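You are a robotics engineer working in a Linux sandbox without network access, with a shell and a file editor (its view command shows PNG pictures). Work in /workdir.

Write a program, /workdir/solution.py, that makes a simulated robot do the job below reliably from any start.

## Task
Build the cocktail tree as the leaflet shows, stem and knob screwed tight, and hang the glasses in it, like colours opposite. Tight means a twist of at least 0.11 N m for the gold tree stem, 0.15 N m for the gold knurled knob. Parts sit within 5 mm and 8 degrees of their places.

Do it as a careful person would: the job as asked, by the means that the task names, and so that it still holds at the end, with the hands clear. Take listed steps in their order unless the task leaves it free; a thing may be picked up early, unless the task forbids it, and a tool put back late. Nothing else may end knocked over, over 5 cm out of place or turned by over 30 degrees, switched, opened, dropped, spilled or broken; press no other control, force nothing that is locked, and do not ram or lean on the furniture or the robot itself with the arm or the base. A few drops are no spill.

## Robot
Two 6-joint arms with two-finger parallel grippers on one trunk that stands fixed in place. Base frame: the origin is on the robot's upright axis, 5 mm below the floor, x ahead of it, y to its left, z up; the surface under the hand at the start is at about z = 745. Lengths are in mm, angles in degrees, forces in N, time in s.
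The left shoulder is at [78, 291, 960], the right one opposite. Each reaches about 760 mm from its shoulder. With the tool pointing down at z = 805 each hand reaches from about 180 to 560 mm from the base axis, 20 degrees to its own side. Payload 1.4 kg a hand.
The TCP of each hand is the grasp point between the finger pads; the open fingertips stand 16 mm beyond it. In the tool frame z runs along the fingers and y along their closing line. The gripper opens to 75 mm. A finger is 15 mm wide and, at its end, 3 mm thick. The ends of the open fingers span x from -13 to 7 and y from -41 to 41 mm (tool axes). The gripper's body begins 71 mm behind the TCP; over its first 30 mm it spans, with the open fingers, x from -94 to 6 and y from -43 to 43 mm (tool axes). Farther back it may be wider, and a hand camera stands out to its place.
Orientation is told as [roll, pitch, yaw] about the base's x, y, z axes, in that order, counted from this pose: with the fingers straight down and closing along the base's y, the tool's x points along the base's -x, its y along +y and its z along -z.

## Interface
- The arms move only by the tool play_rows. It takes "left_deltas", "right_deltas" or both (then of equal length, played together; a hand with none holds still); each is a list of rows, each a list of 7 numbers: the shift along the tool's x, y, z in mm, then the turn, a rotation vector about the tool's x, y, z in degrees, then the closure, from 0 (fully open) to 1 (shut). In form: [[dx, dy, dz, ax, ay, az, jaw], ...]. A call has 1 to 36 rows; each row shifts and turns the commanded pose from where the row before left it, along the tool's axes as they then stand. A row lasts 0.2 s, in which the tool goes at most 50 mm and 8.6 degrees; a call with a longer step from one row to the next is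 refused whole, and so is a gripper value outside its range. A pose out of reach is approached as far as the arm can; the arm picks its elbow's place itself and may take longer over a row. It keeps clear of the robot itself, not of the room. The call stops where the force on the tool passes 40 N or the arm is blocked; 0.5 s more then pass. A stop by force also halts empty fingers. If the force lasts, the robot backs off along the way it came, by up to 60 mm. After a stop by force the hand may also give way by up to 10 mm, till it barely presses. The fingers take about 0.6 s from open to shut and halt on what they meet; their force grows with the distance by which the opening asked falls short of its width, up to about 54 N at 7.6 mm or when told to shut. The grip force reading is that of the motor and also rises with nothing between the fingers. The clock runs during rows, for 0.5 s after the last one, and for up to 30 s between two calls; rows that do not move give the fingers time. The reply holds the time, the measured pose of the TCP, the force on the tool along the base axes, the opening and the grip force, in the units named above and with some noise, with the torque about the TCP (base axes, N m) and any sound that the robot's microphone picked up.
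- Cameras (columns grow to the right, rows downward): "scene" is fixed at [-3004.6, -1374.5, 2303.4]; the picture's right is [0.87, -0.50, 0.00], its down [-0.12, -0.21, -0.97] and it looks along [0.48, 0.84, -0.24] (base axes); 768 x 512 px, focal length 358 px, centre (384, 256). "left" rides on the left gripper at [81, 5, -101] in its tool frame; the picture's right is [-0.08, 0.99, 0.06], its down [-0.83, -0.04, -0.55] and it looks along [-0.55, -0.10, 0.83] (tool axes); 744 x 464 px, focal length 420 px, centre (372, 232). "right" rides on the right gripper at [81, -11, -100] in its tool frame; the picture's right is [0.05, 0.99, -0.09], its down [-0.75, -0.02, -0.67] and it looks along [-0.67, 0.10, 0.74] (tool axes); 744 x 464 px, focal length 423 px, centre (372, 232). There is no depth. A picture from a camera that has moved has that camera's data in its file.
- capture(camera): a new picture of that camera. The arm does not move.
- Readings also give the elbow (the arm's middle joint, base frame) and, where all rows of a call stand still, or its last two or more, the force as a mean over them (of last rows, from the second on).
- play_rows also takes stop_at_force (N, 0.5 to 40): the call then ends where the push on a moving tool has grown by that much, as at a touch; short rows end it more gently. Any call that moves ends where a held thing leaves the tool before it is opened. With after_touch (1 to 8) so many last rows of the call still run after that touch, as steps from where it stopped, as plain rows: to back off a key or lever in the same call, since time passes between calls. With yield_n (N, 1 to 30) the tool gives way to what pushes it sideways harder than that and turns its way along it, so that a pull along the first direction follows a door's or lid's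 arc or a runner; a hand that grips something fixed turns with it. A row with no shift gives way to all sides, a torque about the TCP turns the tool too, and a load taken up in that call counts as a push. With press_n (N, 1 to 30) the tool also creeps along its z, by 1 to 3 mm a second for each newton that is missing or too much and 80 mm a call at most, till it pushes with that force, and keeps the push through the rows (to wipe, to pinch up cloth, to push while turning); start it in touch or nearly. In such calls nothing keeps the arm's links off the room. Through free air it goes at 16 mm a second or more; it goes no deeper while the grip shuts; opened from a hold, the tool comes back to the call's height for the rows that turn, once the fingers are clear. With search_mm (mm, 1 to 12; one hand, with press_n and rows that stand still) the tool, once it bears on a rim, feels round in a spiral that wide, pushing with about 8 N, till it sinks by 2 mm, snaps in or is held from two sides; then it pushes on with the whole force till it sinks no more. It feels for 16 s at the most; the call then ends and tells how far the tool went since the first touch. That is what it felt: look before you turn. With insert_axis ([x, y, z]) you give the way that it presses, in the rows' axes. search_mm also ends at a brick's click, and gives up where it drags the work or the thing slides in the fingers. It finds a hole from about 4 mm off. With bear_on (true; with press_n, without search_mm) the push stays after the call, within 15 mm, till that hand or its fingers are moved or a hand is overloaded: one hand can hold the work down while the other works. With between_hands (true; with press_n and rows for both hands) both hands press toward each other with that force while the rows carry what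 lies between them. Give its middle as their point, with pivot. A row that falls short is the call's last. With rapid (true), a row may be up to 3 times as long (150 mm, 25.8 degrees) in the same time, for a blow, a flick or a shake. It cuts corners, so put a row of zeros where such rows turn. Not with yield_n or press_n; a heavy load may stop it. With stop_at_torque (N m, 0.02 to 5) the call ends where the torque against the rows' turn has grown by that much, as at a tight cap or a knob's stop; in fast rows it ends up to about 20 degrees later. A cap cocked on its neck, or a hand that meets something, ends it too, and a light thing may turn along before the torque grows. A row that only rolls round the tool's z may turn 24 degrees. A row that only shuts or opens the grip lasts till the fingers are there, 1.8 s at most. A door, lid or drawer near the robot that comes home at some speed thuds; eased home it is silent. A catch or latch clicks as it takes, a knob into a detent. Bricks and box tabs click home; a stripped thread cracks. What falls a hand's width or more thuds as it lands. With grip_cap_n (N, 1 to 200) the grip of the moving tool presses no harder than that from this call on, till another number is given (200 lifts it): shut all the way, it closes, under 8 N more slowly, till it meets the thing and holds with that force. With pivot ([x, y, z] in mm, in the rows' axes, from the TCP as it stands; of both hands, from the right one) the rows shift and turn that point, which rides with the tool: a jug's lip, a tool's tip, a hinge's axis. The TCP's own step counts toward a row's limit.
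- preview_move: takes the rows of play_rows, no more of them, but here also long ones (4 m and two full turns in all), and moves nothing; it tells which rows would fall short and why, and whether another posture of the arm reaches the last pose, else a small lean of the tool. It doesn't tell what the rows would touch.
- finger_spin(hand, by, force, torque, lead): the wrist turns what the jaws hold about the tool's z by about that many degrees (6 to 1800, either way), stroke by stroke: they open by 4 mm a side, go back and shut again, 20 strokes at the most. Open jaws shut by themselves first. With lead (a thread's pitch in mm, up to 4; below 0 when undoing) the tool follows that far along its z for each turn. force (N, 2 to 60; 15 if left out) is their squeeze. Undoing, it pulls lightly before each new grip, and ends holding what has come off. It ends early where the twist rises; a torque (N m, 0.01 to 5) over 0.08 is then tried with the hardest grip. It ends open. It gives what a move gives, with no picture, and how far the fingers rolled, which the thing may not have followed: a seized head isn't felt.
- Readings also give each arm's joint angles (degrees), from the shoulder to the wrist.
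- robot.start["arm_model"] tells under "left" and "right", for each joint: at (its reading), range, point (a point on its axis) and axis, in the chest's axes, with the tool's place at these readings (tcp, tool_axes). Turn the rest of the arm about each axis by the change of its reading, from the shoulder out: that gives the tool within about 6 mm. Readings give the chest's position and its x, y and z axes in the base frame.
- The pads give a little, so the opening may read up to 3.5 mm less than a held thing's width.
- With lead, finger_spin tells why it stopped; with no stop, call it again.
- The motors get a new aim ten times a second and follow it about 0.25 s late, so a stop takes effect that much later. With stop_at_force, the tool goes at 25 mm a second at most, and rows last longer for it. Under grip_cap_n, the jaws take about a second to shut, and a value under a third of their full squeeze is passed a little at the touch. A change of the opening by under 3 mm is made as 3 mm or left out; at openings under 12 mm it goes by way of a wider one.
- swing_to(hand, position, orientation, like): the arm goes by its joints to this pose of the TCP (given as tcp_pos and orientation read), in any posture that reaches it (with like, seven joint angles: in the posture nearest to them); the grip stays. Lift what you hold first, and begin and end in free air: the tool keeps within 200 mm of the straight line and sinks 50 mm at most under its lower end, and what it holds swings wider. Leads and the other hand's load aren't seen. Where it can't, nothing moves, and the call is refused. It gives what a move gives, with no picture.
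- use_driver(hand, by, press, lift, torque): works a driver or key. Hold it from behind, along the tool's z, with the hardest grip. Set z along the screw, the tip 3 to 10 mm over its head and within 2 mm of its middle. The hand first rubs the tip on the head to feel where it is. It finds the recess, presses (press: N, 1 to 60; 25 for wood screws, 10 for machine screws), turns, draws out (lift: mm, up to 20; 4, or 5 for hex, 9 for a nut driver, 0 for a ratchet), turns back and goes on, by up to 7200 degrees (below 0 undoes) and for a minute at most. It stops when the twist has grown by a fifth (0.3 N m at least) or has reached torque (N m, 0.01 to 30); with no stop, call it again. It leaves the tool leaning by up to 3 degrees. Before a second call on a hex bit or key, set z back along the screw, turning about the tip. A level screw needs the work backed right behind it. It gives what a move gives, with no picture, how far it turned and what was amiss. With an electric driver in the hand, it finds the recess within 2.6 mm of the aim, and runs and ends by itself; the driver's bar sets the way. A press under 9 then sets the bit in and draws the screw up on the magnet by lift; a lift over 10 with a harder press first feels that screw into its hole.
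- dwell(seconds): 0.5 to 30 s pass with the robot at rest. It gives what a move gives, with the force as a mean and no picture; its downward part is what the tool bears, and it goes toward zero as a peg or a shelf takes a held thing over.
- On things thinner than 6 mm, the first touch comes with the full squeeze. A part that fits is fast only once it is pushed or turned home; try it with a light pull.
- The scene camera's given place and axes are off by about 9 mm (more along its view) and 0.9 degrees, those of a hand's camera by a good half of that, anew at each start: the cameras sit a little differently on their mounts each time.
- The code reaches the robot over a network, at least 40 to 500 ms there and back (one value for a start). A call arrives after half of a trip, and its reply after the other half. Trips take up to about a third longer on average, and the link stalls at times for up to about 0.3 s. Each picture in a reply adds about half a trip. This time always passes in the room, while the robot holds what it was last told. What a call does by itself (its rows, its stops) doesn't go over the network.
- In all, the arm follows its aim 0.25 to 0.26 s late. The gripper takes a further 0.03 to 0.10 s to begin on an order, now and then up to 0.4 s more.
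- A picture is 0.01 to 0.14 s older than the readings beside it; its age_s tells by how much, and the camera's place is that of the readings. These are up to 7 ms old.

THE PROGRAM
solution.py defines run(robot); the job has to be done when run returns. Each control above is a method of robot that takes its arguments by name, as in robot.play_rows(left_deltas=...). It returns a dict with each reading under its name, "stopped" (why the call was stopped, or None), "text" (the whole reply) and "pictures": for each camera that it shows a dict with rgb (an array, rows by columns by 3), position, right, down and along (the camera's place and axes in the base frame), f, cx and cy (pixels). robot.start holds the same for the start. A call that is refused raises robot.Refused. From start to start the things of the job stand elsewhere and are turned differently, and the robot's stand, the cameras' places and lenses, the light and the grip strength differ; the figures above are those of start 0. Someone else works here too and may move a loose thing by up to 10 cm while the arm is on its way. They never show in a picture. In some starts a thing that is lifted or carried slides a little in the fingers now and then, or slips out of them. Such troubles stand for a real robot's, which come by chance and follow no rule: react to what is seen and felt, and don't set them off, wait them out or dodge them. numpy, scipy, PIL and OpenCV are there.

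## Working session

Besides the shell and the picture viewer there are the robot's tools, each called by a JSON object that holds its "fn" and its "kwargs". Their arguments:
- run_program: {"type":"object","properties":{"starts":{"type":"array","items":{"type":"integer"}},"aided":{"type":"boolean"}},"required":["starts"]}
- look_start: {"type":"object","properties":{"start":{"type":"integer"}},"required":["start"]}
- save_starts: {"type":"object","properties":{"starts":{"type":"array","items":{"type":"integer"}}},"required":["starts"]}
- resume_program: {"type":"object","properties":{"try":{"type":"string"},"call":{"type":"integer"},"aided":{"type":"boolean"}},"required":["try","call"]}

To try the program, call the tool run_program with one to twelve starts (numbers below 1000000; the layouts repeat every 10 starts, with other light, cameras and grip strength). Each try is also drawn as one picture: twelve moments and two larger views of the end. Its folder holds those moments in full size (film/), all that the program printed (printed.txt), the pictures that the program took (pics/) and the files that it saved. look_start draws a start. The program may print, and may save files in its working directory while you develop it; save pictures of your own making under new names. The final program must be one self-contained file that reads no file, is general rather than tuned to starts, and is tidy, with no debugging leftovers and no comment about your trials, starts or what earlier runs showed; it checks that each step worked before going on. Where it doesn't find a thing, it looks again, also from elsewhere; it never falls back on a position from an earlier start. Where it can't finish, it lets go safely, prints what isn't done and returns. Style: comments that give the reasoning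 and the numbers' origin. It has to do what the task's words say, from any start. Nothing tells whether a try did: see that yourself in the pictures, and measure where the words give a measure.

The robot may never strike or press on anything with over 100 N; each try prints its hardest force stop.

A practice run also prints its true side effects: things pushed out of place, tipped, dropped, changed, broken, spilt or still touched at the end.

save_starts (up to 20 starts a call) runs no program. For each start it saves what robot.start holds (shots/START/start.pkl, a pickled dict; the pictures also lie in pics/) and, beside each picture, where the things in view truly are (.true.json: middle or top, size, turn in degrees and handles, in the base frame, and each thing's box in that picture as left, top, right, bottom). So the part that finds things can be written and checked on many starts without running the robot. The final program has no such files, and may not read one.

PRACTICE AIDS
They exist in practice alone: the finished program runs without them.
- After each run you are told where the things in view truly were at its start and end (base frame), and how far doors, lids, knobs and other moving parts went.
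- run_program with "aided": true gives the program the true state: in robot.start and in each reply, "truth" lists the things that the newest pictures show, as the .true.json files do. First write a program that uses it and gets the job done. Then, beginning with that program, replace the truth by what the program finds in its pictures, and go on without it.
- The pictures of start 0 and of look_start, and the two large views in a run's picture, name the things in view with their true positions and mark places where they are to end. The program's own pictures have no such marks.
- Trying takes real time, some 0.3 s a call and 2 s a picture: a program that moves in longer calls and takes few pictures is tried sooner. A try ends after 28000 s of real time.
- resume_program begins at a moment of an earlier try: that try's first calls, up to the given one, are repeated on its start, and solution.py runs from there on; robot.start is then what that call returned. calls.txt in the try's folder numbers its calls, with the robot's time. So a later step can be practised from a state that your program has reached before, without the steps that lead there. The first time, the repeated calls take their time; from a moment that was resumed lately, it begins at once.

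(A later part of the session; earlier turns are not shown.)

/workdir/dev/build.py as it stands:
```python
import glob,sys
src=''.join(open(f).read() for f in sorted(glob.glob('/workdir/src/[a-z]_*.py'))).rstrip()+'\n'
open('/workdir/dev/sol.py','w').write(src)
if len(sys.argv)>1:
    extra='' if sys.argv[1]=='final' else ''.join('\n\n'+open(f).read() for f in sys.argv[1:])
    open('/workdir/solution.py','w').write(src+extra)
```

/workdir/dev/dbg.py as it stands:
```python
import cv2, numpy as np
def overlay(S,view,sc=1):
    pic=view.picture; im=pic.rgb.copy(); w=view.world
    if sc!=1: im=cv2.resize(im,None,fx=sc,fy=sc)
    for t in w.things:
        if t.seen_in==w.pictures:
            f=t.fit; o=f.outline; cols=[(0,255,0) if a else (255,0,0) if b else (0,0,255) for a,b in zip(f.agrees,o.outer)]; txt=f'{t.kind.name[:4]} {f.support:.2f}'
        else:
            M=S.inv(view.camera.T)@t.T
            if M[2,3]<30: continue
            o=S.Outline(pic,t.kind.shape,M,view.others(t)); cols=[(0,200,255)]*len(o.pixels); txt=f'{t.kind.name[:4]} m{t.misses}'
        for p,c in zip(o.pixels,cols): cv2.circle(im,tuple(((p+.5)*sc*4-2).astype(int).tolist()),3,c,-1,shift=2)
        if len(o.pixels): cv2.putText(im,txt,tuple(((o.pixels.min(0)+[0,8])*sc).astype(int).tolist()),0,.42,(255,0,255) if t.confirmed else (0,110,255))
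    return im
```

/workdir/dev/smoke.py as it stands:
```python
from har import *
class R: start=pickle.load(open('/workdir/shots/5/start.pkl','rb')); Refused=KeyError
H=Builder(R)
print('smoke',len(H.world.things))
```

```bash
cd /workdir; cat src/j_build.py
```

```text
# ======================================================================================================
# Building the tree
# ======================================================================================================

CROWN = Shape().add_turned([(130, 160), (130, 240)], GOLD).add_turned([(30, 0), (30, 160)], GOLD)  # a finished tree
SLOTS = [("stem", 0), ("hub", 0), ("knob", 0), *itertools.product(("branch", "glass"), range(4))]
DRAG = 110  # the stud creeps out of the fingertips under the pull, so they take it anew after this far
PATIENCE = 60  # steps for one slot; a failed one counts four times

# For each loose fit: how far above its seat the part meets its pin or hole, and how well it has to be aimed.
FITS = {"hub": (STEM_LENGTH - COLLAR_TOP, 1.0), "branch": (PEG_LENGTH, 0.6), "glass": (GLASS_SINKS, 1.5)}

# A screwed part meets its stud `entry` above its seat and rests on the thread `thread` above it. It is pinched
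# `head` above its base, where it is `width` wide. With `grip` (N) the pads slip at about 0.4 N m, well above
# the task's `tight`, and so guard the thread.
Screw = collections.namedtuple("Screw", "entry thread lead head width grip tight")
SCREWS = {STEM: Screw(11, 5, 1.25, 119, 36, 21, 0.11), KNOB: Screw(10, 5.5, 0.9, 28, 22.2, 200, 0.15)}
TWIST_MARGIN = 0.08  # N m; four times the scatter of a mean of three readings


class Builder(Handler):
    def __init__(self, robot):
        super().__init__(robot)
        self.tree, self.site, self.screwer, self.sought = {}, None, None, set()
        self.brought = set()  # the parts that have been laid within easy reach
        self.too_far = set()  # and those that could not be, which need not hold up the steps before theirs
        self.slack = collections.Counter()  # how often a screwed part was not felt to get tight
        self.lanes = []  # (part, arm, joints, points): what a hand and a part that is hard to get at need kept free

    @property
    def foot(self):
        return self.world.loose(FOOT)[0]

    # ---- the building site

    def fence_in(self):
        """Everything needed lies in the hull of the parts and the robot; the leaflet stands somewhere behind it."""
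        points = [apply(t.T, t.kind.skin) for t in self.world.loose()] + [box((0, 330), (-650, 650), [0])]
        edges = ConvexHull(np.vstack(points)[:, :2]).equations
        self.world.fence = edges[edges[:, 0] > 0.4] - [0, 0, 45]

    def choose_site(self):
        """A hand can point straight down at the knob only about 400 mm from its arm's base: the foot goes there."""
        world, start = self.world, self.foot.T[:3, 3]
        grid = box(range(290, 540, 10), range(-560, 561, 15), [world.height])
        way = grid - start
        cost = np.interp(norm(way, axis=1), (0, 14, 15, 1200), (0, 0.2, 2.5, 22))
        cost += np.clip(100 - world.table_margin(grid), 0, None) / 10
        cost[world.table_margin(grid) < 55] = np.inf
        for thing in world.loose():
            if thing.kind is not FOOT:
                offsets = (apply(thing.T, thing.kind.bulk[::15]) - start) * [1, 1, 0]
                along = np.clip(offsets @ way.T / (norm(way, axis=1) ** 2 + 1), 0, 1)
                gaps = np.where(along > 0, norm(offsets[:, None] - along[..., None] * way, axis=-1), np.inf).min(0) - 90
                # The rest has to stay where it is; parts can be moved aside.
                cost += 100 * (gaps < 8) + (gaps < 30) if thing.kind is REST else 2.0 * (gaps < 15)
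        costs = [cost + np.interp(norm((grid - arm.base)[:, :2], axis=1), (280, 350, 390, 420, 470, 480),
                                  (30, 0, 0, 2, 12, 1000)) for arm in self.arms]
        a, index = np.unravel_index(np.argmin(costs), (2, len(grid)))
        self.screwer, self.site = self.arms[a], grid[index]
        world.reserved = [(self.site, 150)] + [(at, 105) for at in np.linspace(start, self.site, 8)]

    def in_the_way(self):
        """The parts that lie in the foot's path or, once it has arrived, that the growing tree would cut off."""
        world, start = self.world, self.foot.T[:3, 3]
        way = (self.site - start) * [1, 1, 0]
        for thing in sorted(world.loose(*PARTS), key=world.remoteness):
            offsets = (apply(thing.T, thing.kind.skin) - start) * [1, 1, 0]
            along = np.clip(offsets @ way / (way @ way + 1), 0, 1)
            if norm(way) > 15 and (norm(offsets - np.outer(along, way), axis=1)[along > 0] < 102).any():
                yield thing
            elif norm(way) <= 15 and thing.kind is not STEM and thing not in self.too_far:
                if not self.in_reach(thing, thing.T):
                    yield thing

    def best_grasp(self, thing, T, crowned):
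        """(cost, arm, tool) for the thing at T if no other loose part were there, but perhaps the finished tree."""
        best = (np.inf,)
        for arm in self.arms:
            obstacles = Obstacles(self.world, arm, self.world.loose(*PARTS) + [thing], other_arm=False)
            obstacles.bodies += [(CROWN, pose(p=self.site), 5)] * crowned
            grasps, costs = taking(obstacles, thing.kind, squared_up(thing.kind, T))
            tool = squared_up(thing.kind, T) @ grasps.tools[np.unravel_index(costs.argmin(), costs.shape)]
            best = min(best, (costs.min(), arm, tool), key=lambda entry: entry[0])
        return best

    def in_reach(self, thing, T):
        return self.best_grasp(thing, T, True)[0] < 4

    def lane_gap(self, lane, thing, T):
        _, arm, joints, points = lane
        alone = Obstacles(self.world, arm, other_arm=False, slack=100)
        alone.bodies = [(thing.kind.shape, T, 0)]
        return min(*alone.of_postures(joints, 60), *alone.of_spheres(points, 0))

    def relay(self):
        """The place where the arms would best pass each other a part by way of the table, if no others lay about."""
        grid = box(range(220, 700, 20), range(-300, 301, 20), [self.world.height])
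        room = room_around(self.world, grid, self.world.loose(*PARTS))
        far = np.max([norm((grid - arm.base)[:, :2], axis=1) for arm in self.arms], axis=0)
        return grid[np.argmax(np.minimum(room, 60) - abs(far - 480) / 4)]

    def set_aside(self, thing, lanes=()):
        def suits(T):
            return all(self.lane_gap(lane, thing, T) > 14 for lane in lanes) and self.in_reach(thing, T)

        def places():
            stops = table_stops(self.world, thing)
            for stop in stops:  # a part that is left the wrong way up will have to be moved once more
                stop.cost, stop.suits = 0.9 * MOVE_COST * (stop.rest[2, 2] < 0.9), suits
                stop.cost += np.interp(norm(apply(stop.rest, thing.kind.shape.middle) - relay), (90, 160), (9, 0))
            return [stop for stop in stops if norm(apply(stop.rest, thing.kind.shape.middle) - origin) > 40]

        origin, relay = thing.middle, self.relay()
        arm, stop, tool = self.fetch(thing, places, self.arms, "")
        self.put_down(arm, stop, tool)

    def make_way(self, thing, asking=()):
        """Helps a part for which no chain of picks and puts is found."""
        if thing.parent in self.arms:
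            return self.lay_down(thing.parent)
        believed = thing.T
        self.look_anew(thing)
        if thing.misses or norm(step_between(believed, thing.T)) > 5:
            return None
        cost, *grasp = self.best_grasp(thing, thing.T, False)
        if np.isinf(cost):
            return self.draw_nearer(thing, asking)
        arm, tool = grasp
        if self.unblock(thing, arm, tool, np.zeros(3), asking):
            return None
        relay = self.relay()
        for other in sorted(self.world.loose(*PARTS), key=lambda t: norm(t.middle - relay)):
            if thing in self.brought and other not in (thing, *asking) and norm(other.middle - relay) < 150:
                return self.set_aside(other)
        self.brought.add(thing)
        self.pick(arm, thing, GRASPS[thing.kind].cost[:, None])  # it can be taken, but not left in a known pose
        return self.lay_down(arm)

    def unblock(self, thing, arm, tool, way, asking):
        """Moves a part that is in the way of the hand or the thing as both go along `way`. Tells whether one was."""
        shifts = np.linspace(0, way, 4)
        joints = arm.joints_for(poses(np.eye(3), shifts) @ tool)
        self.lanes.append((thing, arm, joints, apply(thing.T, thing.kind.skin) + shifts[:, None]))
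        for other in self.world.loose(*PARTS):
            if other not in (thing, *asking) and self.lane_gap(self.lanes[-1], other, other.T) < 8:
                try:
                    self.set_aside(other, [lane for lane in self.lanes[-3:] if lane[0] is thing])
                except NoWay:
                    self.make_way(other, (thing, *asking))
                return True
        return False

    def draw_nearer(self, wanted, asking):
        """Pushes a part toward the robot: with the fingertips if they reach it, else with a branch. Of several that
        lie too far away, the easiest goes first and so makes room for the others."""
        world, options = self.world, []
        far = [t for t in world.loose(*PARTS) if np.isinf(self.best_grasp(t, t.T, False)[0])]
        near = [t for t in world.loose(*PARTS) if t not in far]
        rakes = [None] + [RAKE] * any(t.kind is BRANCH for t in near)
        for thing, arm, rake in itertools.product([wanted] if asking else far, self.arms, rakes):
            for leave_out in (near, []):
                push = plan_push(world, arm, thing, rake, leave_out)
                if not push:
                    break
                cost = push.cost + 5 * (rake is not None) + 2.5 * bool(leave_out)
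                options.append((cost, thing, push, rake, leave_out))
        for _, thing, push, rake, leave_out in sorted(options, key=lambda option: option[0]):
            if not leave_out:
                return self.push(push.arm, thing) if rake is None else self.rake_in(push.arm, thing)
            if self.unblock(thing, push.arm, push.tool, push.way, asking):
                return None
        self.too_far.add(wanted)
        raise Trouble(f"the {wanted.kind.name} is out of reach")

    def rake_in(self, arm, thing):
        """Takes a branch by its peg end, and pushes with its ring until the fingers would do for the thing."""
        def bother(branch):
            obstacles, grasps = Obstacles(self.world, arm, [branch], other_arm=False), GRASPS[BRANCH]
            costs = grasp_costs(obstacles, grasps, branch.T).min(1) + MOVE_COST * (grasps.role != "rake")
            return min(costs.min(), 2 * MOVE_COST) + self.world.remoteness(branch) / 300

        ahead = Stop(pose(BRANCH.rests[0][0], arm.base + [480, 0, -50]))
        self.fetch(min(set(self.world.loose(BRANCH)) - {thing}, key=bother), lambda: [ahead], [arm], "rake")
        before = np.inf
        while 740 < self.world.remoteness(thing) < before - 12:
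            before = self.world.remoteness(thing)
            self.push(arm, thing)
            if np.isfinite(self.best_grasp(thing, thing.T, False)[0]):
                break

    def draw_foot(self):
        """Slides the foot, which is too heavy to lift, to the site by its stud."""
        world, foot, grasps = self.world, self.foot, GRASPS[FOOT]
        best = (np.inf,)
        for arm, share in itertools.product(self.arms, (1, 0.6, 0.3)):
            end = shifted(foot.T, share * (self.site - foot.T[:3, 3]) * [1, 1, 0])
            obstacles = Obstacles(world, arm, [foot], other_arm=False)
            onward = grasp_costs(obstacles, grasps, end) + grasps.cost[:, None] + 20 * (1 - share)
            total = (onward + grasp_costs(obstacles, grasps, foot.T)).min()
            best = min(best, (total, arm, onward, end), key=lambda entry: entry[0])
        if np.isinf(best[0]):
            raise Trouble("the foot's stud is out of reach")
        _, arm, onward, end = best
        self.approach(arm, foot, onward)
        self.shut(arm, 7)  # under 8 N the fingers close slowly, and do not strike the unyielding stud
        self.shut(arm, grasps.force)
        begin = arm.T
        way = end[:3, 3] - foot.T[:3, 3]
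        goal = begin[:3, 3] + way + 6 * unit(way)  # under this pull the hand is read some 6 mm ahead of where it is
        # The joints are so soft that the aim runs 50 mm or more ahead before the foot follows.
        for _ in range(12 + int(norm(way) / 8)):
            drawn, left = (arm.T - begin)[:3, 3] * [1, 1, 0], goal - arm.T[:3, 3]
            if left @ unit(way) < 3 or norm(drawn) > DRAG or norm(step_between(arm.read, arm.aim)[:3]) > 130:
                break
            step = unit(left * [1, 1, 0]) * np.clip(norm(left), 8, 24) + Z * (left[2] - 0.5)
            if self.play(arm, [shifted(arm.aim, step * k / 4) for k in (1, 2, 3, 4)])["stopped"] or arm.opening < 3:
                break
        world.shove(foot, drawn, 3 if arm.opening > 3 else 20)
        self.relax(arm)
        self.withdraw(arm, grasps.width[0])
        self.look(arm)

    # ---- fitting parts

    def seat(self, slot):
        """The thing that carries a slot of the tree, and the slot's pose on it."""
        name, k = slot
        if name == "stem":
            return self.foot, pose(p=Z * BOSS_TOP)
        stem = self.tree["stem", 0]
        if name == "hub":  # with a corner toward the arm, no branch points straight at it or away from it
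            outward = (stem.T[:3, 3] - self.screwer.base) * [1, 1, 0]
            return stem, pose(frame(Z, stem.T[:3, :3].T @ outward) @ rot(45 * Z), Z * COLLAR_TOP)
        if name == "knob":
            return stem, pose(p=Z * (COLLAR_TOP + HUB_HEIGHT))
        if name == "branch":
            return self.tree["hub", 0], pose(rot(90 * k * Z)) @ pose(p=(SOCKET_RADIUS, 0, HUB_HEIGHT))
        return self.tree["branch", k], pose(p=RING_MIDDLE - Z * GLASS_SINKS)

    def place_of(self, slot):
        parent, local = self.seat(slot)
        return parent.T @ local

    def height_over(self, thing, slot):
        return (inv(self.place_of(slot)) @ thing.T)[2, 3]

    def jostle(self, by):
        """Allows for the tree having slid or turned a little under a touch."""
        self.world.shove(self.foot, np.zeros(3), by)
        if ("hub", 0) in self.tree:
            self.world.loosen(self.tree["hub", 0], spread(0, (0, 0, 2 * by)))

    def is_at(self, thing, slot, height=3.5):
        """Whether a thing stands in a slot, or at most `height` above it. The task allows 5 mm and 8 degrees."""
        off = inv(self.place_of(slot)) @ thing.T
        turn = norm(rotvec(off)) if thing.kind is BRANCH else angle_between(off[:3, 2], Z)
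        return norm([*off[:2, 3], off[2, 3] - np.clip(off[2, 3], 0, height - 3.5)]) < 3.5 and turn < 6

    def steer(self, arm, T, within):
        """Brings the load to T; tells whether it moved freely. Small turns are left alone, since each one upsets
        the position again."""
        lag = arm.lag
        for _ in range(9):
            load = arm.held.T
< truncated lines 266-279 >
... sink to `seated`."""
        thing, (parent, _) = arm.held, self.seat(slot)
        self.go(arm, self.hover(arm, tool, up=entry + 16))  # a load may have slid down by 10 mm on the way
        marks = apply(thing.T, thing.kind.skin[thing.kind.skin[:, 2] < 30])
        marks = np.vstack([marks, apply(self.place_of(slot), circle(len(marks)) * 20)])
        expected, clear = self.place_of(slot), arm.aim
        watcher = self.inspect(marks, (200, 240, 290, 350, 430), (20, 27, 35, 45), [thing, parent])

        def line_up(aside):
            for _ in range(3):
                self.check_hold(arm, watcher)
                lost = parent.misses > (0 if self.foot.misses else 1)
                if lost or norm((self.place_of(slot) - expected)[:3, 3]) > 20:
                    raise Trouble("the tree is not where it was")
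                T = shifted(self.place_of(slot), aside + Z * (entry + 3.5))
                far = norm((T - thing.T)[:2, 3]) > 2 + 2 * within
                if thing.misses > 1 or not self.steer(arm, T, 2 * within if far else within):
                    return False
                if not far:
                    break
            return True

        for attempt in range(8):
            # If the aim was true and it still does not go in, the pictures are a little off: try all round.
            if line_up(rot(137 * attempt * Z) @ X * 0.4 * attempt * (attempt > 1)):
                above = arm.aim
                if self.press_home(arm, slot, entry, seated):
                    self.check_hold(arm, watcher)  # before it is let go
                    if thing.misses < 2 and norm(apply(inv(self.place_of(slot)), thing.T[:3, 3]) - Z * seated) < 4:
                        return watcher
                self.glide(arm, above)
            else:
                self.glide(arm, clear)
            if thing.misses > 3:  # neither camera finds it as it is believed to sit in the fingers
                break
        self.lay_down(arm)  # to be taken afresh
        raise Trouble(f"the {thing.kind.name} does not go onto its seat")

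    def press_home(self, arm, slot, entry, seated):
        """Aims below the seat; the arm then presses with about 0.4 N for each mm that it cannot go."""
        def sink(by):
            count = int(by / 3) + 1
            self.freely(arm, [shifted(arm.aim, -Z * by * (k + 1) / count) for k in range(count)])
            return self.height_over(arm.held, slot)

        height = sink(self.height_over(arm.held, slot) - max(seated - 6, entry - 12))
        self.jostle(0.6)
        entered = max(entry - 3.5, (entry + seated) / 2)
        for radius in (4, 7):  # it stands on the rim; the joints' friction leaves a mm or two of such a circle
            if height > entered:
                self.freely(arm, [shifted(arm.aim, out * radius) for out in circle(10)] + [arm.aim])
                height = self.height_over(arm.held, slot)
        if height > entered:
            return False
        for push in range(4):
            if height < seated + 1.2 and (push or entry - seated < 9):
                return True
            if push:  # rocking frees a part that has wedged
                at = inv(arm.T) @ arm.held.T
                self.freely(arm, [arm.aim @ at @ pose(rot(2.5 * axis)) @ inv(at) for axis in circle(4)] + [arm.aim])
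            height = sink(7 if push else min(height - seated + 6, 24))
        return height < seated + 2

    def enter(self, slot, thing, lift=0.0):
        """From now on counts the thing as a part of the tree."""
        parent, local = self.seat(slot)
        if thing.parent in self.arms:
            thing.parent.held = None
        elif thing.kind is HUB:
            local = pose(inv(parent.T) @ thing.T, local[:3, 3])
        self.world.attach(thing, parent, shifted(local, Z * lift), spread(2, (3, 3, 6)))
        self.tree[slot] = thing

    def disown(self, slot):
        """Takes what is in a slot for a loose part again."""
        thing = self.tree.pop(slot)
        thing.seated = False
        self.world.attach(thing, self.world.table, inv(self.world.table.T) @ thing.T, spread(3, 4))

    def verify(self, slot, since):
        """Makes sure, by two sightings after the first `since`, that a part sits in its slot."""
        world, thing, (_, local) = self.world, self.tree[slot], self.seat(slot)
        for _ in range(4):
            fine = self.is_at(thing, slot)
            if len(thing.seen_from) >= since + 2 + (not fine):
                break
            self.look_anew(thing, elevations=(28, 38, 20, 50))
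        if len(thing.seen_from) > since and fine:
            return world.pin(thing, local[:3, 3], {STEM: 0.1, HUB: 0.3, KNOB: 0.3}.get(thing.kind, 1.5))
        self.disown(slot)
        if len(thing.seen_from) == since:
            self.lost_at = thing.middle
            world.forget(thing)
        raise Trouble(f"the {thing.kind.name} does not sit in its place")

    def fit(self, slot, thing, entry, within):
        """Puts the hub, a branch or a glass into its slot."""
        if thing.parent not in self.arms and self.is_at(thing, slot):
            self.enter(slot, thing)
            return self.verify(slot, len(thing.seen_from))
        arm, _, tool = self.fetch(thing, lambda: [Stop(self.place_of(slot))], self.arms, "seat")
        watcher = self.insert(arm, slot, tool, entry, 0, within)
        since = len(thing.seen_from)
        self.enter(slot, thing)
        self.relax(arm)
        self.withdraw(arm, arm.opening)
        for looker in filter(None, (arm, watcher)):
            self.look(looker)
        return self.verify(slot, since)

    # ---- screwing

    def over_axis(self, arm, T, rolls):
        """Tool poses that pinch T's origin from above at the rolls, leaning outward no more than the reach asks."""
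        outward = unit((T[:3, 3] - arm.base) * [1, 1, 0])
        leans = np.array([rot(lean * np.cross(outward, Z)) for lean in np.arange(0, 14, 0.5)])
        R = leans @ np.array([rot(roll * Z) @ frame(-Z, -outward) for roll in rolls])[:, None]
        R = swing(Z, self.foot.T[:3, 2]) @ R
        tools = poses(R, T[:3, 3] - R @ SPIN_PINCH)
        fine = np.isfinite(reach_cost(arm.joints_for(tools)))
        if not fine.any(1).all():
            raise Trouble("the tree is too far away for screwing")
        return tools[np.arange(len(tools)), fine.argmax(1)]

    def roll_of(self, arm):
        inward = unit((arm.base - arm.T[:3, 3]) * [1, 1, 0])
        return np.arctan2(np.cross(inward, arm.T[:3, 0])[2], inward @ arm.T[:3, 0]) / DEG

    def stroke(self, arm, T, to, step, **options):
        roll = self.roll_of(arm)
        rolls = np.linspace(roll, to, 2 + int(abs(to - roll) / step))
        return self.play(arm, list(Posture(arm, arm.joints_for(self.over_axis(arm, T, rolls))).tool), **options)

    def screw(self, slot, thing, screw):
        """Sets the stem or the knob on its thread, unless it stands there already, and screws it tight."""
        arm = self.screwer

        def pinch(lift):
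            return self.place_of(slot) @ pose(p=Z * (screw.head + lift))

        if thing.parent not in self.arms and self.is_at(thing, slot, screw.thread + 2):
            arm.jaw = 1 - opening_for(screw.width + 10) / 75
            self.go(arm, self.hover(arm, self.over_axis(arm, pinch(3), [85])[0], back=BACK_OFF))
            self.look(arm)
            self.move(arm, self.over_axis(arm, pinch(3), [85])[0], 8, within=2)
        else:
            self.fetch(thing, lambda: [Stop(self.place_of(slot))], [arm], "spin")
            tool = self.aligned(arm, self.over_axis(arm, pinch(0), [85])[0], self.place_of(slot))
            arm.adrift = True  # the strokes need the commanded pose exactly
            self.insert(arm, slot, tool, screw.entry, screw.thread, 0.8)
            lift = apply(inv(pinch(0)) @ arm.T, SPIN_PINCH)[2]
            self.stroke(arm, pinch(lift - 3), -90, 7)  # the first half turn, with a light push, makes the thread catch
        self.enter(slot, thing, screw.thread)
        try:
            tight = self.tighten(arm, pinch, screw)
            thing.local, since, arm.adrift = self.seat(slot)[1], len(thing.seen_from), True
            self.withdraw(arm, screw.width)
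        except Trouble:
            self.disown(slot)
            raise
        self.jostle(4)
        self.look(arm)
        self.verify(slot, since)
        self.slack[thing.kind] = 0 if tight else self.slack[thing.kind] + 1
        if 0 < self.slack[thing.kind] < 3:
            self.disown(slot)
            raise Trouble(f"the {thing.kind.name} was not felt to get tight")

    def tighten(self, arm, pinch, screw):
        """Turns a screw by half a turn for each grip; returns whether it got tight."""
        grip, lag = screw.grip, np.zeros(3)
        for stroke in range(1, int(2 * screw.thread / screw.lead) + 9):
            axis = pinch(max(0.0, screw.thread - stroke * screw.lead / 2) + 1)
            self.open(arm, opening_for(screw.width + 10))
            for _ in range(3):
                self.stroke(arm, shifted(axis, lag), 90, 15, rapid=True)
                miss = axis[:3, 3] - apply(arm.T, SPIN_PINCH)
                lag += 0.5 * miss * (norm(miss) < 10)
                if norm(miss) < 3:
                    break
            else:
                return False
            self.shut(arm, grip)
            if arm.opening < screw.width - 8:
                return False
            twist = self.run_down(arm, shifted(axis, lag), screw.tight + TWIST_MARGIN)
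            if twist > TWIST_MARGIN:
                self.relax(arm)
                grip = min(200, 1.3 * grip)  # if it is not tight yet, the fingers have slipped
            if twist > screw.tight + TWIST_MARGIN:
                return True
        return False

    def run_down(self, arm, axis, enough):
        """One stroke. Returns the greatest twist, beyond the arm's idle one, that lasted for three readings."""
        roll, raised, most, begin = 90, [], 0, apply(arm.T, SPIN_PINCH)
        while roll > -88 and len(raised) < 15 and most <= enough:
            roll = max(roll - (2 if raised else 20), -90)
            self.stroke(arm, axis, roll, 7.5)
            excess = arm.twist - np.median(arm.idle_twists or [arm.twist])
            if norm(apply(arm.T, SPIN_PINCH) - begin) > 9:  # slipping pads roll off sideways
                break
            if excess > (0.05 if raised else 0.1):  # single readings scatter by 0.03 N m
                raised.append(excess)
                most = max(most, sum(raised[-3:]) / 3)
            elif most > TWIST_MARGIN:  # the pads have begun to slip
                break
            else:
                raised = []
                arm.idle_twists.append(arm.twist)
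        return most

    # ---- the job

    def due(self, free):
        """The next of the free slots in the leaflet's order, and the kinds that may go there."""
        name = free[0][0]
        if name not in ("branch", "glass"):
            return free[0], [kind for kind in KINDS if kind.name == name]
        # The far side comes first, while nothing is in the way.
        slot = max((s for s in free if s[0] == name),
                   key=lambda s: min(norm(self.place_of(s)[:3, 3] - arm.base) for arm in self.arms))
        if name == "branch":
            return slot, [BRANCH]
        hung = [((k - slot[1]) % 2 == 0, thing.kind) for (name, k), thing in self.tree.items() if name == "glass"]
        return slot, [kind for kind in GLASSES if all(opposite == (other is kind) for opposite, other in hung)]

    def find(self, kinds, in_hand):
        """Searches for whatever has newly gone missing, and in any case for the foot and a part of the kinds."""
        world = self.world

        def at_hand():
            return world.loose(FOOT) and (in_hand or world.loose(*kinds))

        if not at_hand() or set(world.lacking()) - self.sought:
            self.survey(set(KINDS) - self.sought | {FOOT, *kinds}, self.lost_at)
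            self.fence_in()
        self.lost_at, self.sought = None, {REST, *world.lacking()}
        if not at_hand():
            raise Trouble(f"the {kinds[0].name if world.loose(FOOT) else 'foot'} is nowhere to be seen")

    def next_step(self, free):
        """Does whatever is due next."""
        world, (slot, kinds) = self.world, self.due(free)
        held = next((arm.held for arm in self.arms if arm.held), None)
        if held and held.kind not in kinds:
            return self.set_aside(held)
        self.find(kinds, held)
        if slot[0] == "stem":
            self.choose_site()
            for thing in self.in_the_way():
                return self.set_aside(held or thing)
            if norm((self.site - self.foot.T[:3, 3])[:2]) > 15:
                return self.set_aside(held) if held else self.draw_foot()
        self.site = self.foot.T[:3, 3]
        world.reserved = [(self.site, 150)]
        thing = held or min(world.loose(*kinds), key=lambda t: world.remoteness(t) * (not self.is_at(t, slot)))
        if thing.kind in SCREWS:
            return self.screw(slot, thing, SCREWS[thing.kind])
        return self.fit(slot, thing, *FITS[slot[0]])

    def build(self):
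        """Works until the tree is done, or until too many steps in a row have not added to it."""
        steps = []
        while len(self.tree) < len(SLOTS) and steps.count(len(self.tree)) < PATIENCE:
            steps.append(len(self.tree))
            try:
                try:
                    self.next_step([slot for slot in SLOTS if slot not in self.tree])
                except NoWay as trouble:
                    self.make_way(trouble.thing)
            except Trouble as trouble:
                self.setback(trouble)
                steps += [len(self.tree)] * 3

    def setback(self, trouble):
        print(f"Setback: {trouble}.")
        self.call("dwell", seconds=2)  # time for emptied fingers to shut and for a fallen thing to come to rest
        slipped = [self.lost_load(arm) for arm in self.arms]
        if self.attempted is not None and not any(slipped):
            self.world.unlucky.append(self.attempted)

    def finish(self):
        """Lays down whatever is still held, takes the hands clear and tells what is not done."""
        for arm, _ in itertools.product(self.arms, range(3)):
            try:
                if arm.held:
                    self.lay_down(arm)
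                self.park(arm)
            except Trouble as trouble:
                self.setback(trouble)
        left = collections.Counter(name for name, k in SLOTS if (name, k) not in self.tree)
        faults = [f"the {kind.name} was not felt to get tight" for kind, count in self.slack.items() if count]
        faults += [f"{count} x {name} not in the tree" for name, count in left.items()]
        print("Not done: " + "; ".join(faults) + "." if faults else "The tree is built and the glasses hang in it.")


def run(robot):
    builder = Builder(robot)
    builder.build()
    builder.finish()
```

```bash
cd /workdir/dev; python3 build.py; python3 smoke.py; cat har.py; cat lg.sh
```

```text
smoke 3
"""dev harness"""
import sys,os,pickle,time,traceback,functools,io
os.environ['OPENBLAS_NUM_THREADS']='1'
import sol as S
from sol import *
from dbg import overlay
cv2.setNumThreads(1)
np.set_printoptions(precision=1,suppress=True,linewidth=200)
LOG=None; N=[0]; CLK=[0]; TRUTH=[None]
def log(*a):
    global LOG
    if LOG is None: LOG=open('dev.txt','w')
    print(f'[{N[0]} {CLK[0]:.0f}]',*a,file=LOG,flush=True)
def say(*a): print(f'[{N[0]}]',*a); log('##',*a)
class P(pickle.Pickler):
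    def persistent_id(s,o):
        if isinstance(o,S.Kind): return S.KINDS.index(o)
        if isinstance(o,Wrap): return 'robot'
        if isinstance(o,S.Fit): return 'none'
class U(pickle.Unpickler):
    robot=None
    def persistent_load(s,i): return s.robot if i=='robot' else None if i=='none' else S.KINDS[i]
def dump(o,p):
    with open(p,'wb') as f: P(f).dump(o)
def load(p,robot=None):
    u=U(open(p,'rb')); u.robot=robot; return u.load()
def checkpoint(rig,tag=''):
    os.makedirs('ck',exist_ok=True); dump(rig,f'ck/{N[0]}.pkl'); log('CHECKPOINT',tag)
class Wrap:
    def __init__(s,robot): s._r=robot; s.start=robot.start; s.Refused=robot.Refused
    def __getattr__(s,name):
        def f(**k):
            r=getattr(s._r,name)(**k); N[0]+=1; CLK[0]=r.get('clock',CLK[0]); s.last=r
            if r.get('truth'): TRUTH[0]=r['truth']
            if name!='capture':
                h=k.get('hand') or ('left' if 'left_deltas' in k else 'right'); rows=k.get(h+'_deltas')
                log(h[0],*([len(rows),np.sum(rows,0)[:6],round(rows[-1][6],2)] if rows else []),{a:b for a,b in k.items() if 'deltas' not in a and a!='hand'} or '','->',np.array(r[h+'_tcp_pos']),np.array(r[h+'_orientation']),'F',np.array(r[h+'_contact_force']),'t',r[h+'_ft_torque'][2],'w',r[h+'_width'],r[h+'_gripper_force'],'STOP '+r['stopped'] if r['stopped'] else '',*[l for l in r['text'].split('\n') if not l.startswith(('left','right','chest','head','clock','truth'))])
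            return r
        return f
_see=S.World.see
def see(s,arm,data):
    os.makedirs('ov',exist_ok=True); n=s.pictures+1
    w,nw=s.white,s.not_white; s.white,s.not_white=w.astype(np.uint8),nw.astype(np.uint8)
    dump((s,arm,{**data,'rgb':cv2.imencode('.png',data['rgb'],[cv2.IMWRITE_PNG_COMPRESSION,1])[1]}),f'ov/{n}.pkl'); s.white,s.not_white=w,nw
    before={t:t.local.copy() for t in s.things}; t0=time.process_time()
    v=_see(s,arm,data)
    cv2.imwrite(f'ov/{n}.jpg',overlay(S,v)[...,::-1],[cv2.IMWRITE_JPEG_QUALITY,92])
    o=[]
    for t in s.things:
        nm=t.kind.name.replace('branch rest','rest')[:4]
        if t not in before: o.append(f'NEW {nm}{t.middle}')
        elif t is arm.held or norm(step_between(before[t],t.local))>4: o.append(f'{"HELD " if t is arm.held else ""}{nm}{step_between(before[t],t.local)}'+(f' s{t.fit.support:.2f}/{t.fit.share:.2f}' if t.seen_in==n else ' unseen'))
        elif t.misses: o.append(f'{nm} m{t.misses}')
    o+=[f'GONE {t.kind.name}' for t in before if t not in s.things]
    log(f'PIC {n} {arm.name[0]} {time.process_time()-t0:.1f}s',sum(t.seen_in==n for t in s.things),'; '.join(o))
    return v
def hook(): S.World.see=see
def trace(cls,*names):
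    for n in names:
        def mk(f,n):
            def g(s,*a,**k):
                log('>>',n,*[x.name if isinstance(x,(Arm,Kind)) else f'{x.kind.name}{x.middle}' if isinstance(x,Thing) else f'stop{x.rest[:3,3]}{x.release[:3,2]}' if isinstance(x,Stop) else x if isinstance(x,np.ndarray) and x.size<4 else '' for x in a]); return f(s,*a,**k)
            return g
        setattr(cls,n,mk(getattr(cls,n),n))
def resume(robot,run,call):
    N[0]=call; return load(f'/workdir/runs/{run}/ck/{call}.pkl',Wrap(robot))
def tr(name): return [(*[int(x) for x in t['centre']],int(t['yaw']),t['tilt']) for t in TRUTH[0] if name in t['name']]
def extra(r): return [l for l in r['text'].split('\n') if not l.startswith(('left','right','chest','head','clock','truth'))]
def alltrace():
    hook(); trace(Handler,'pick','put_down','look_anew','fetch'); trace(Builder,'draw_foot','set_aside','push','rake_in','ease_over','make_way','lay_down','verify')
    f=Builder.press_home
    def ph(s,arm,slot,*a):
        rel=lambda:np.r_[(inv(s.place_of(slot))@arm.held.T)[:3,3],(inv(s.place_of(slot))@arm.held.T)[:2,2]/DEG]
        b=rel(); r=f(s,arm,slot,*a); log('## press',slot,b,'->',rel(),r); return r
    Builder.press_home=ph
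    f2=Builder.steer
    def st(s,arm,*a):
        l=(arm.aim-arm.read)[:3,3]; r=f2(s,arm,*a); log('## steer',round(norm((arm.aim-arm.read)[:3,3]-l),1),r); return r
    Builder.steer=st
    f3=Builder.run_down
    def rd(s,arm,*a):
        b=apply(arm.T,SPIN_PINCH); r=f3(s,arm,*a); log('## run_down',round(norm(apply(arm.T,SPIN_PINCH)-b),1),round(r,2)); return r
    Builder.run_down=rd
def drive(robot,H=None,most=4):
    tr_=[]
    ns=Builder.next_step
    def step(s,*a): checkpoint(s); return ns(s,*a)
    Builder.next_step=step
    sb=Builder.setback
    def setback(s,t): log('## TROUBLE',t,[f'{f.name}:{f.lineno}' for f in traceback.extract_tb(t.__traceback__) if 'sol' in f.filename][2:]); print(N[0],end=' '); sb(s,t); tr_.append(len(s.tree)); assert tr_.count(len(s.tree))<most,'enough'
    Builder.setback=setback
    H=H or Builder(Wrap(robot))
    try: H.build(); H.finish()
    except AssertionError: pass
    except Exception: say(traceback.format_exc()[-300:])
    say('END',len(H.tree),'pics',H.world.pictures,'cpu',round(time.process_time()))
def startno(): return int(os.getcwd().split('start')[-1])
def until_stem():
    def f(*a): raise AssertionError
    Builder.insert=f
def tumble(robot,kinds):
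    """lets parts go in odd poses just above the table, then has them set right again"""
    rng=np.random.default_rng(startno()); todo=list(kinds); state=[0]
    def step(s,free):
        w=s.world; held=next((a.held for a in s.arms if a.held),None)
        assert todo
        kind=todo[0]; s.find([kind],held)
        if s.site is None: s.choose_site(); w.reserved=[]
        if state[0]==0:
            t=held or min(w.loose(kind),key=w.remoteness)
            def stops():
                o=[]
                for st in table_stops(w,t)[::3]:
                    R=rot(rng.uniform(0,360)*Z)@(rot(104*Y) if kind is BRANCH else rot(rng.uniform(50,70)*Y))
                    o.append(Stop(pose(R,[*st.rest[:2,3],w.height-(kind.shape.points@R[2]).min()])))
                return [x for x in o if w.table_margin(x.rest[None,:3,3])[0]>130]
            arm,st,tool=s.fetch(t,stops,s.arms,''); lk=Rig.look; Rig.look=lambda r,a:lk(r,a) if a.held else None
            try: s.put_down(arm,st,tool)
            finally: Rig.look=lk
            s.lost_at=t.middle; w.forget(t); s.move(arm,s.hover(arm,arm.T,up=60),10); state[0]=1; s.old=list(w.things); say('tumbled',kind.name)
        else:
            t=held or min([t for t in w.loose(kind)],key=lambda t:t.T[2,2]+2*(t in s.old)); say('found',kind.name,t.T[2,:3].round(2))
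            if state[0]<5 and t.T[2,2]<.9:
                state[0]+=1
                s.put_down(*s.fetch(t,lambda:[x for x in table_stops(w,t) if x.release[2,2]>.9],s.arms,'seat'))
            say('set right',t.T[2,:3].round(2),t.misses); todo.pop(0); state[0]=0
    Builder.next_step=step; S.PATIENCE=60; drive(robot,most=8)
def limit(n):
    ns=Builder.next_step
    def step(s,*a):
        assert N[0]<n; return ns(s,*a)
    Builder.next_step=step
# lg.sh RUN from to [grep]
awk -v a=$2 -v b=$3 '{n=substr($1,2)+0} n>=a && n<=b' /workdir/runs/$1/dev.txt | grep -E "${4:-.}" | sed 's/  */ /g; s/\[ /[/g; s/ \]/]/g; s/-\?0\. /0 /g' | cut -c1-${W:-200}
```

{"fn": "run_program", "kwargs": {"starts": [115,117,125,126], "aided": true}}

```text
start 115: the program ran to its end; ended at 1738 s after 917 calls; force stops 0; side effects: none; picture: runs/045_start115/film.png
truly, at the start (base frame, mm): marble tree foot middle [560.0, 167.0, 762.0], turned 57.0 degrees; walnut hub middle [762.0, -198.0, 754.0], turned -116.0 degrees; gold tree branch middle [436.0, 346.0, 746.0], turned -79.0 degrees; purple cordial glass middle [474.0, -169.0, 778.0], turned 148.0 degrees; gold tree branch middle [577.0, 593.0, 746.0], turned -2.0 degrees; pink cordial glass middle [593.0, -183.0, 778.0], turned -149.0 degrees; gold tree branch middle [733.0, 369.0, 746.0], turned 22.0 degrees; purple cordial glass middle [519.0, -43.0, 778.0], turned -118.0 degrees; gold tree branch middle [774.0, 213.0, 746.0], turned 103.0 degrees; pink cordial glass middle [739.0, -332.0, 778.0], turned 149.0 degrees; gold tree stem middle [451.0, -299.0, 760.0], turned 144.0 degrees; gold knurled knob middle [744.0, 22.0, 753.0], turned -180.0 degrees; beech branch rest middle [573.0, 417.0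, 753.0], turned -103.0 degrees; wooden muddler middle [511.0, -695.0, 804.0], turned -75.0 degrees
truly, at the end (base frame, mm): marble tree foot middle [441.0, 184.0, 762.0], turned 39.0 degrees; walnut hub middle [440.0, 183.0, 905.0], turned -152.0 degrees; gold tree branch middle [502.0, 216.0, 913.0], turned 28.0 degrees; purple cordial glass middle [530.0, 232.0, 938.0], turned -159.0 degrees; gold tree branch middle [407.0, 244.0, 913.0], turned 118.0 degrees; pink cordial glass middle [489.0, 96.0, 938.0], turned -166.0 degrees; gold tree branch middle [379.0, 150.0, 913.0], turned -152.0 degrees; purple cordial glass middle [352.0, 136.0, 938.0], turned -76.0 degrees; gold tree branch middle [474.0, 122.0, 913.0], turned -62.0 degrees; pink cordial glass middle [393.0, 272.0, 938.0], turned 154.0 degrees; gold tree stem middle [441.0, 184.0, 850.0], turned 145.0 degrees; gold knurled knob middle [441.0, 184.0, 940.0], turned 39.0 degrees
144 Setback: the left hand was held up by something.
159 Setback: the left hand was held up by something.
The tree is built and the glasses hang in it.
[917] END 11 pics 180 cpu 439

start 117: the program ran to its end; ended at 1738 s after 992 calls; force stops 0; side effects: none; picture: runs/045_start117/film.png
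truly, at the start (base frame, mm): marble tree foot middle [698.0, 43.0, 763.0], turned -92.0 degrees; walnut hub middle [515.0, 59.0, 755.0], turned 5.0 degrees; gold tree branch middle [820.0, 482.0, 747.0], turned -1.0 degrees; gold tree branch middle [491.0, 223.0, 747.0], turned -117.0 degrees; gold tree branch middle [759.0, 250.0, 747.0], turned 9.0 degrees; purple cordial glass middle [506.0, -136.0, 779.0], turned -48.0 degrees; gold tree branch middle [543.0, 409.0, 747.0], turned 126.0 degrees; pink cordial glass middle [566.0, -349.0, 779.0], turned -43.0 degrees; gold tree stem middle [647.0, -208.0, 761.0], turned 55.0 degrees; gold knurled knob middle [505.0, -42.0, 754.0], turned -158.0 degrees
truly, at the end (base frame, mm): marble tree foot middle [447.0, 232.0, 763.0], turned -95.0 degrees; walnut hub middle [448.0, 232.0, 905.0], turned 35.0 degrees; gold tree branch middle [407.0, 289.0, 914.0], turned 125.0 degrees; purple cordial glass middle [390.0, 315.0, 939.0], turned 57.0 degrees; gold tree branch middle [488.0, 175.0, 914.0], turned -55.0 degrees; pink cordial glass middle [366.0, 174.0, 939.0], turned -15.0 degrees; gold tree branch middle [504.0, 272.0, 914.0], turned 35.0 degrees; purple cordial glass middle [505.0, 150.0, 939.0], turned -58.0 degrees; gold tree branch middle [391.0, 192.0, 914.0], turned -145.0 degrees; pink cordial glass middle [529.0, 291.0, 939.0], turned -8.0 degrees; gold tree stem middle [447.0, 232.0, 850.0], turned 98.0 degrees; gold knurled knob middle [447.0, 232.0, 941.0], turned 149.0 degrees
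624 Setback: the left arm was stopped on its way: stopped in row 4 (left hand): the held thing left the tool; the commanded pose is now the measured one.
867 Setback: the tree is not where it was.
888 Setback: the left arm was stopped on its way: stopped in row 7 (left hand): the held thing left the tool; the commanded pose is now the measured one.
The tree is built and the glasses hang in it.
[992] END 11 pics 203 cpu 151

start 125: the program ran to its end; ended at 1135 s after 709 calls; force stops 0; side effects: none; picture: runs/045_start125/film.png
truly, at the start (base frame, mm): marble tree foot middle [396.0, -21.0, 752.0], turned 57.0 degrees; walnut hub middle [598.0, -387.0, 744.0], turned -116.0 degrees; gold tree branch middle [272.0, 157.0, 736.0], turned -79.0 degrees; purple cordial glass middle [310.0, -357.0, 768.0], turned 148.0 degrees; gold tree branch middle [413.0, 405.0, 736.0], turned -2.0 degrees; pink cordial glass middle [429.0, -371.0, 768.0], turned -149.0 degrees; gold tree branch middle [569.0, 180.0, 736.0], turned 22.0 degrees; purple cordial glass middle [355.0, -231.0, 768.0], turned -118.0 degrees; gold tree branch middle [610.0, 24.0, 736.0], turned 103.0 degrees; pink cordial glass middle [574.0, -520.0, 768.0], turned 149.0 degrees; gold tree stem middle [286.0, -488.0, 750.0], turned 144.0 degrees; gold knurled knob middle [580.0, -167.0, 743.0], turned -180.0 degrees; beech branch rest middle [409.0, 228.0, 743.0], turned -103.0 degrees
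truly, at the end (base frame, mm): marble tree foot middle [355.0, -46.0, 752.0], turned 61.0 degrees; walnut hub middle [355.0, -46.0, 895.0], turned -4.0 degrees; gold tree branch middle [424.0, -50.0, 903.0], turned -4.0 degrees; purple cordial glass middle [455.0, -51.0, 928.0], turned -81.0 degrees; gold tree branch middle [359.0, 24.0, 903.0], turned 86.0 degrees; pink cordial glass middle [361.0, 56.0, 928.0], turned 27.0 degrees; gold tree branch middle [350.0, -115.0, 903.0], turned -94.0 degrees; purple cordial glass middle [255.0, -38.0, 928.0], turned -135.0 degrees; gold tree branch middle [285.0, -41.0, 903.0], turned 176.0 degrees; pink cordial glass middle [348.0, -145.0, 928.0], turned 99.0 degrees; gold tree stem middle [355.0, -46.0, 840.0], turned -31.0 degrees; gold knurled knob middle [355.0, -46.0, 930.0], turned -40.0 degrees
196 Setback: the hub cannot be taken as planned.
685 Setback: the tree is not where it was.
The tree is built and the glasses hang in it.
[709] END 11 pics 141 cpu 121

start 126: the program ran to its end; ended at 1289 s after 773 calls; force stops 0; side effects: none; picture: runs/045_start126/film.png
truly, at the start (base frame, mm): marble tree foot middle [462.0, 269.0, 763.0], turned -70.0 degrees; walnut hub middle [290.0, 52.0, 756.0], turned -5.0 degrees; gold tree branch middle [334.0, 588.0, 762.0], turned -81.0 degrees; purple cordial glass middle [374.0, -109.0, 780.0], turned -23.0 degrees; gold tree branch middle [463.0, 723.0, 748.0], turned -135.0 degrees; pink cordial glass middle [584.0, 53.0, 780.0], turned -58.0 degrees; gold tree branch middle [536.0, 475.0, 748.0], turned 129.0 degrees; purple cordial glass middle [480.0, 65.0, 780.0], turned 163.0 degrees; gold tree branch middle [220.0, 491.0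, 748.0], turned 180.0 degrees; pink cordial glass middle [466.0, -121.0, 780.0], turned -35.0 degrees; gold tree stem middle [270.0, 278.0, 761.0], turned 118.0 degrees; gold knurled knob middle [265.0, 147.0, 754.0], turned -67.0 degrees; beech branch rest middle [380.0, 531.0, 755.0], turned -105.0 degrees
truly, at the end (base frame, mm): marble tree foot middle [462.0, 269.0, 763.0], turned -71.0 degrees; walnut hub middle [461.0, 270.0, 906.0], turned -49.0 degrees; gold tree branch middle [514.0, 315.0, 914.0], turned 41.0 degrees; purple cordial glass middle [537.0, 337.0, 939.0], turned -1.0 degrees; gold tree branch middle [409.0, 224.0, 914.0], turned -139.0 degrees; pink cordial glass middle [396.0, 346.0, 939.0], turned 30.0 degrees; gold tree branch middle [416.0, 322.0, 914.0], turned 131.0 degrees; purple cordial glass middle [386.0, 204.0, 939.0], turned 69.0 degrees; gold tree branch middle [507.0, 217.0, 914.0], turned -49.0 degrees; pink cordial glass middle [528.0, 194.0, 939.0], turned -38.0 degrees; gold tree stem middle [462.0, 269.0, 851.0], turned 96.0 degrees; gold knurled knob middle [462.0, 269.0, 941.0], turned -124.0 degrees; beech branch rest middle [380.0, 531.0, 755.0], turned -105.0 degrees
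563 Setback: the branch does not go onto its seat.
The tree is built and the glasses hang in it.
[773] END 11 pics 160 cpu 97
```

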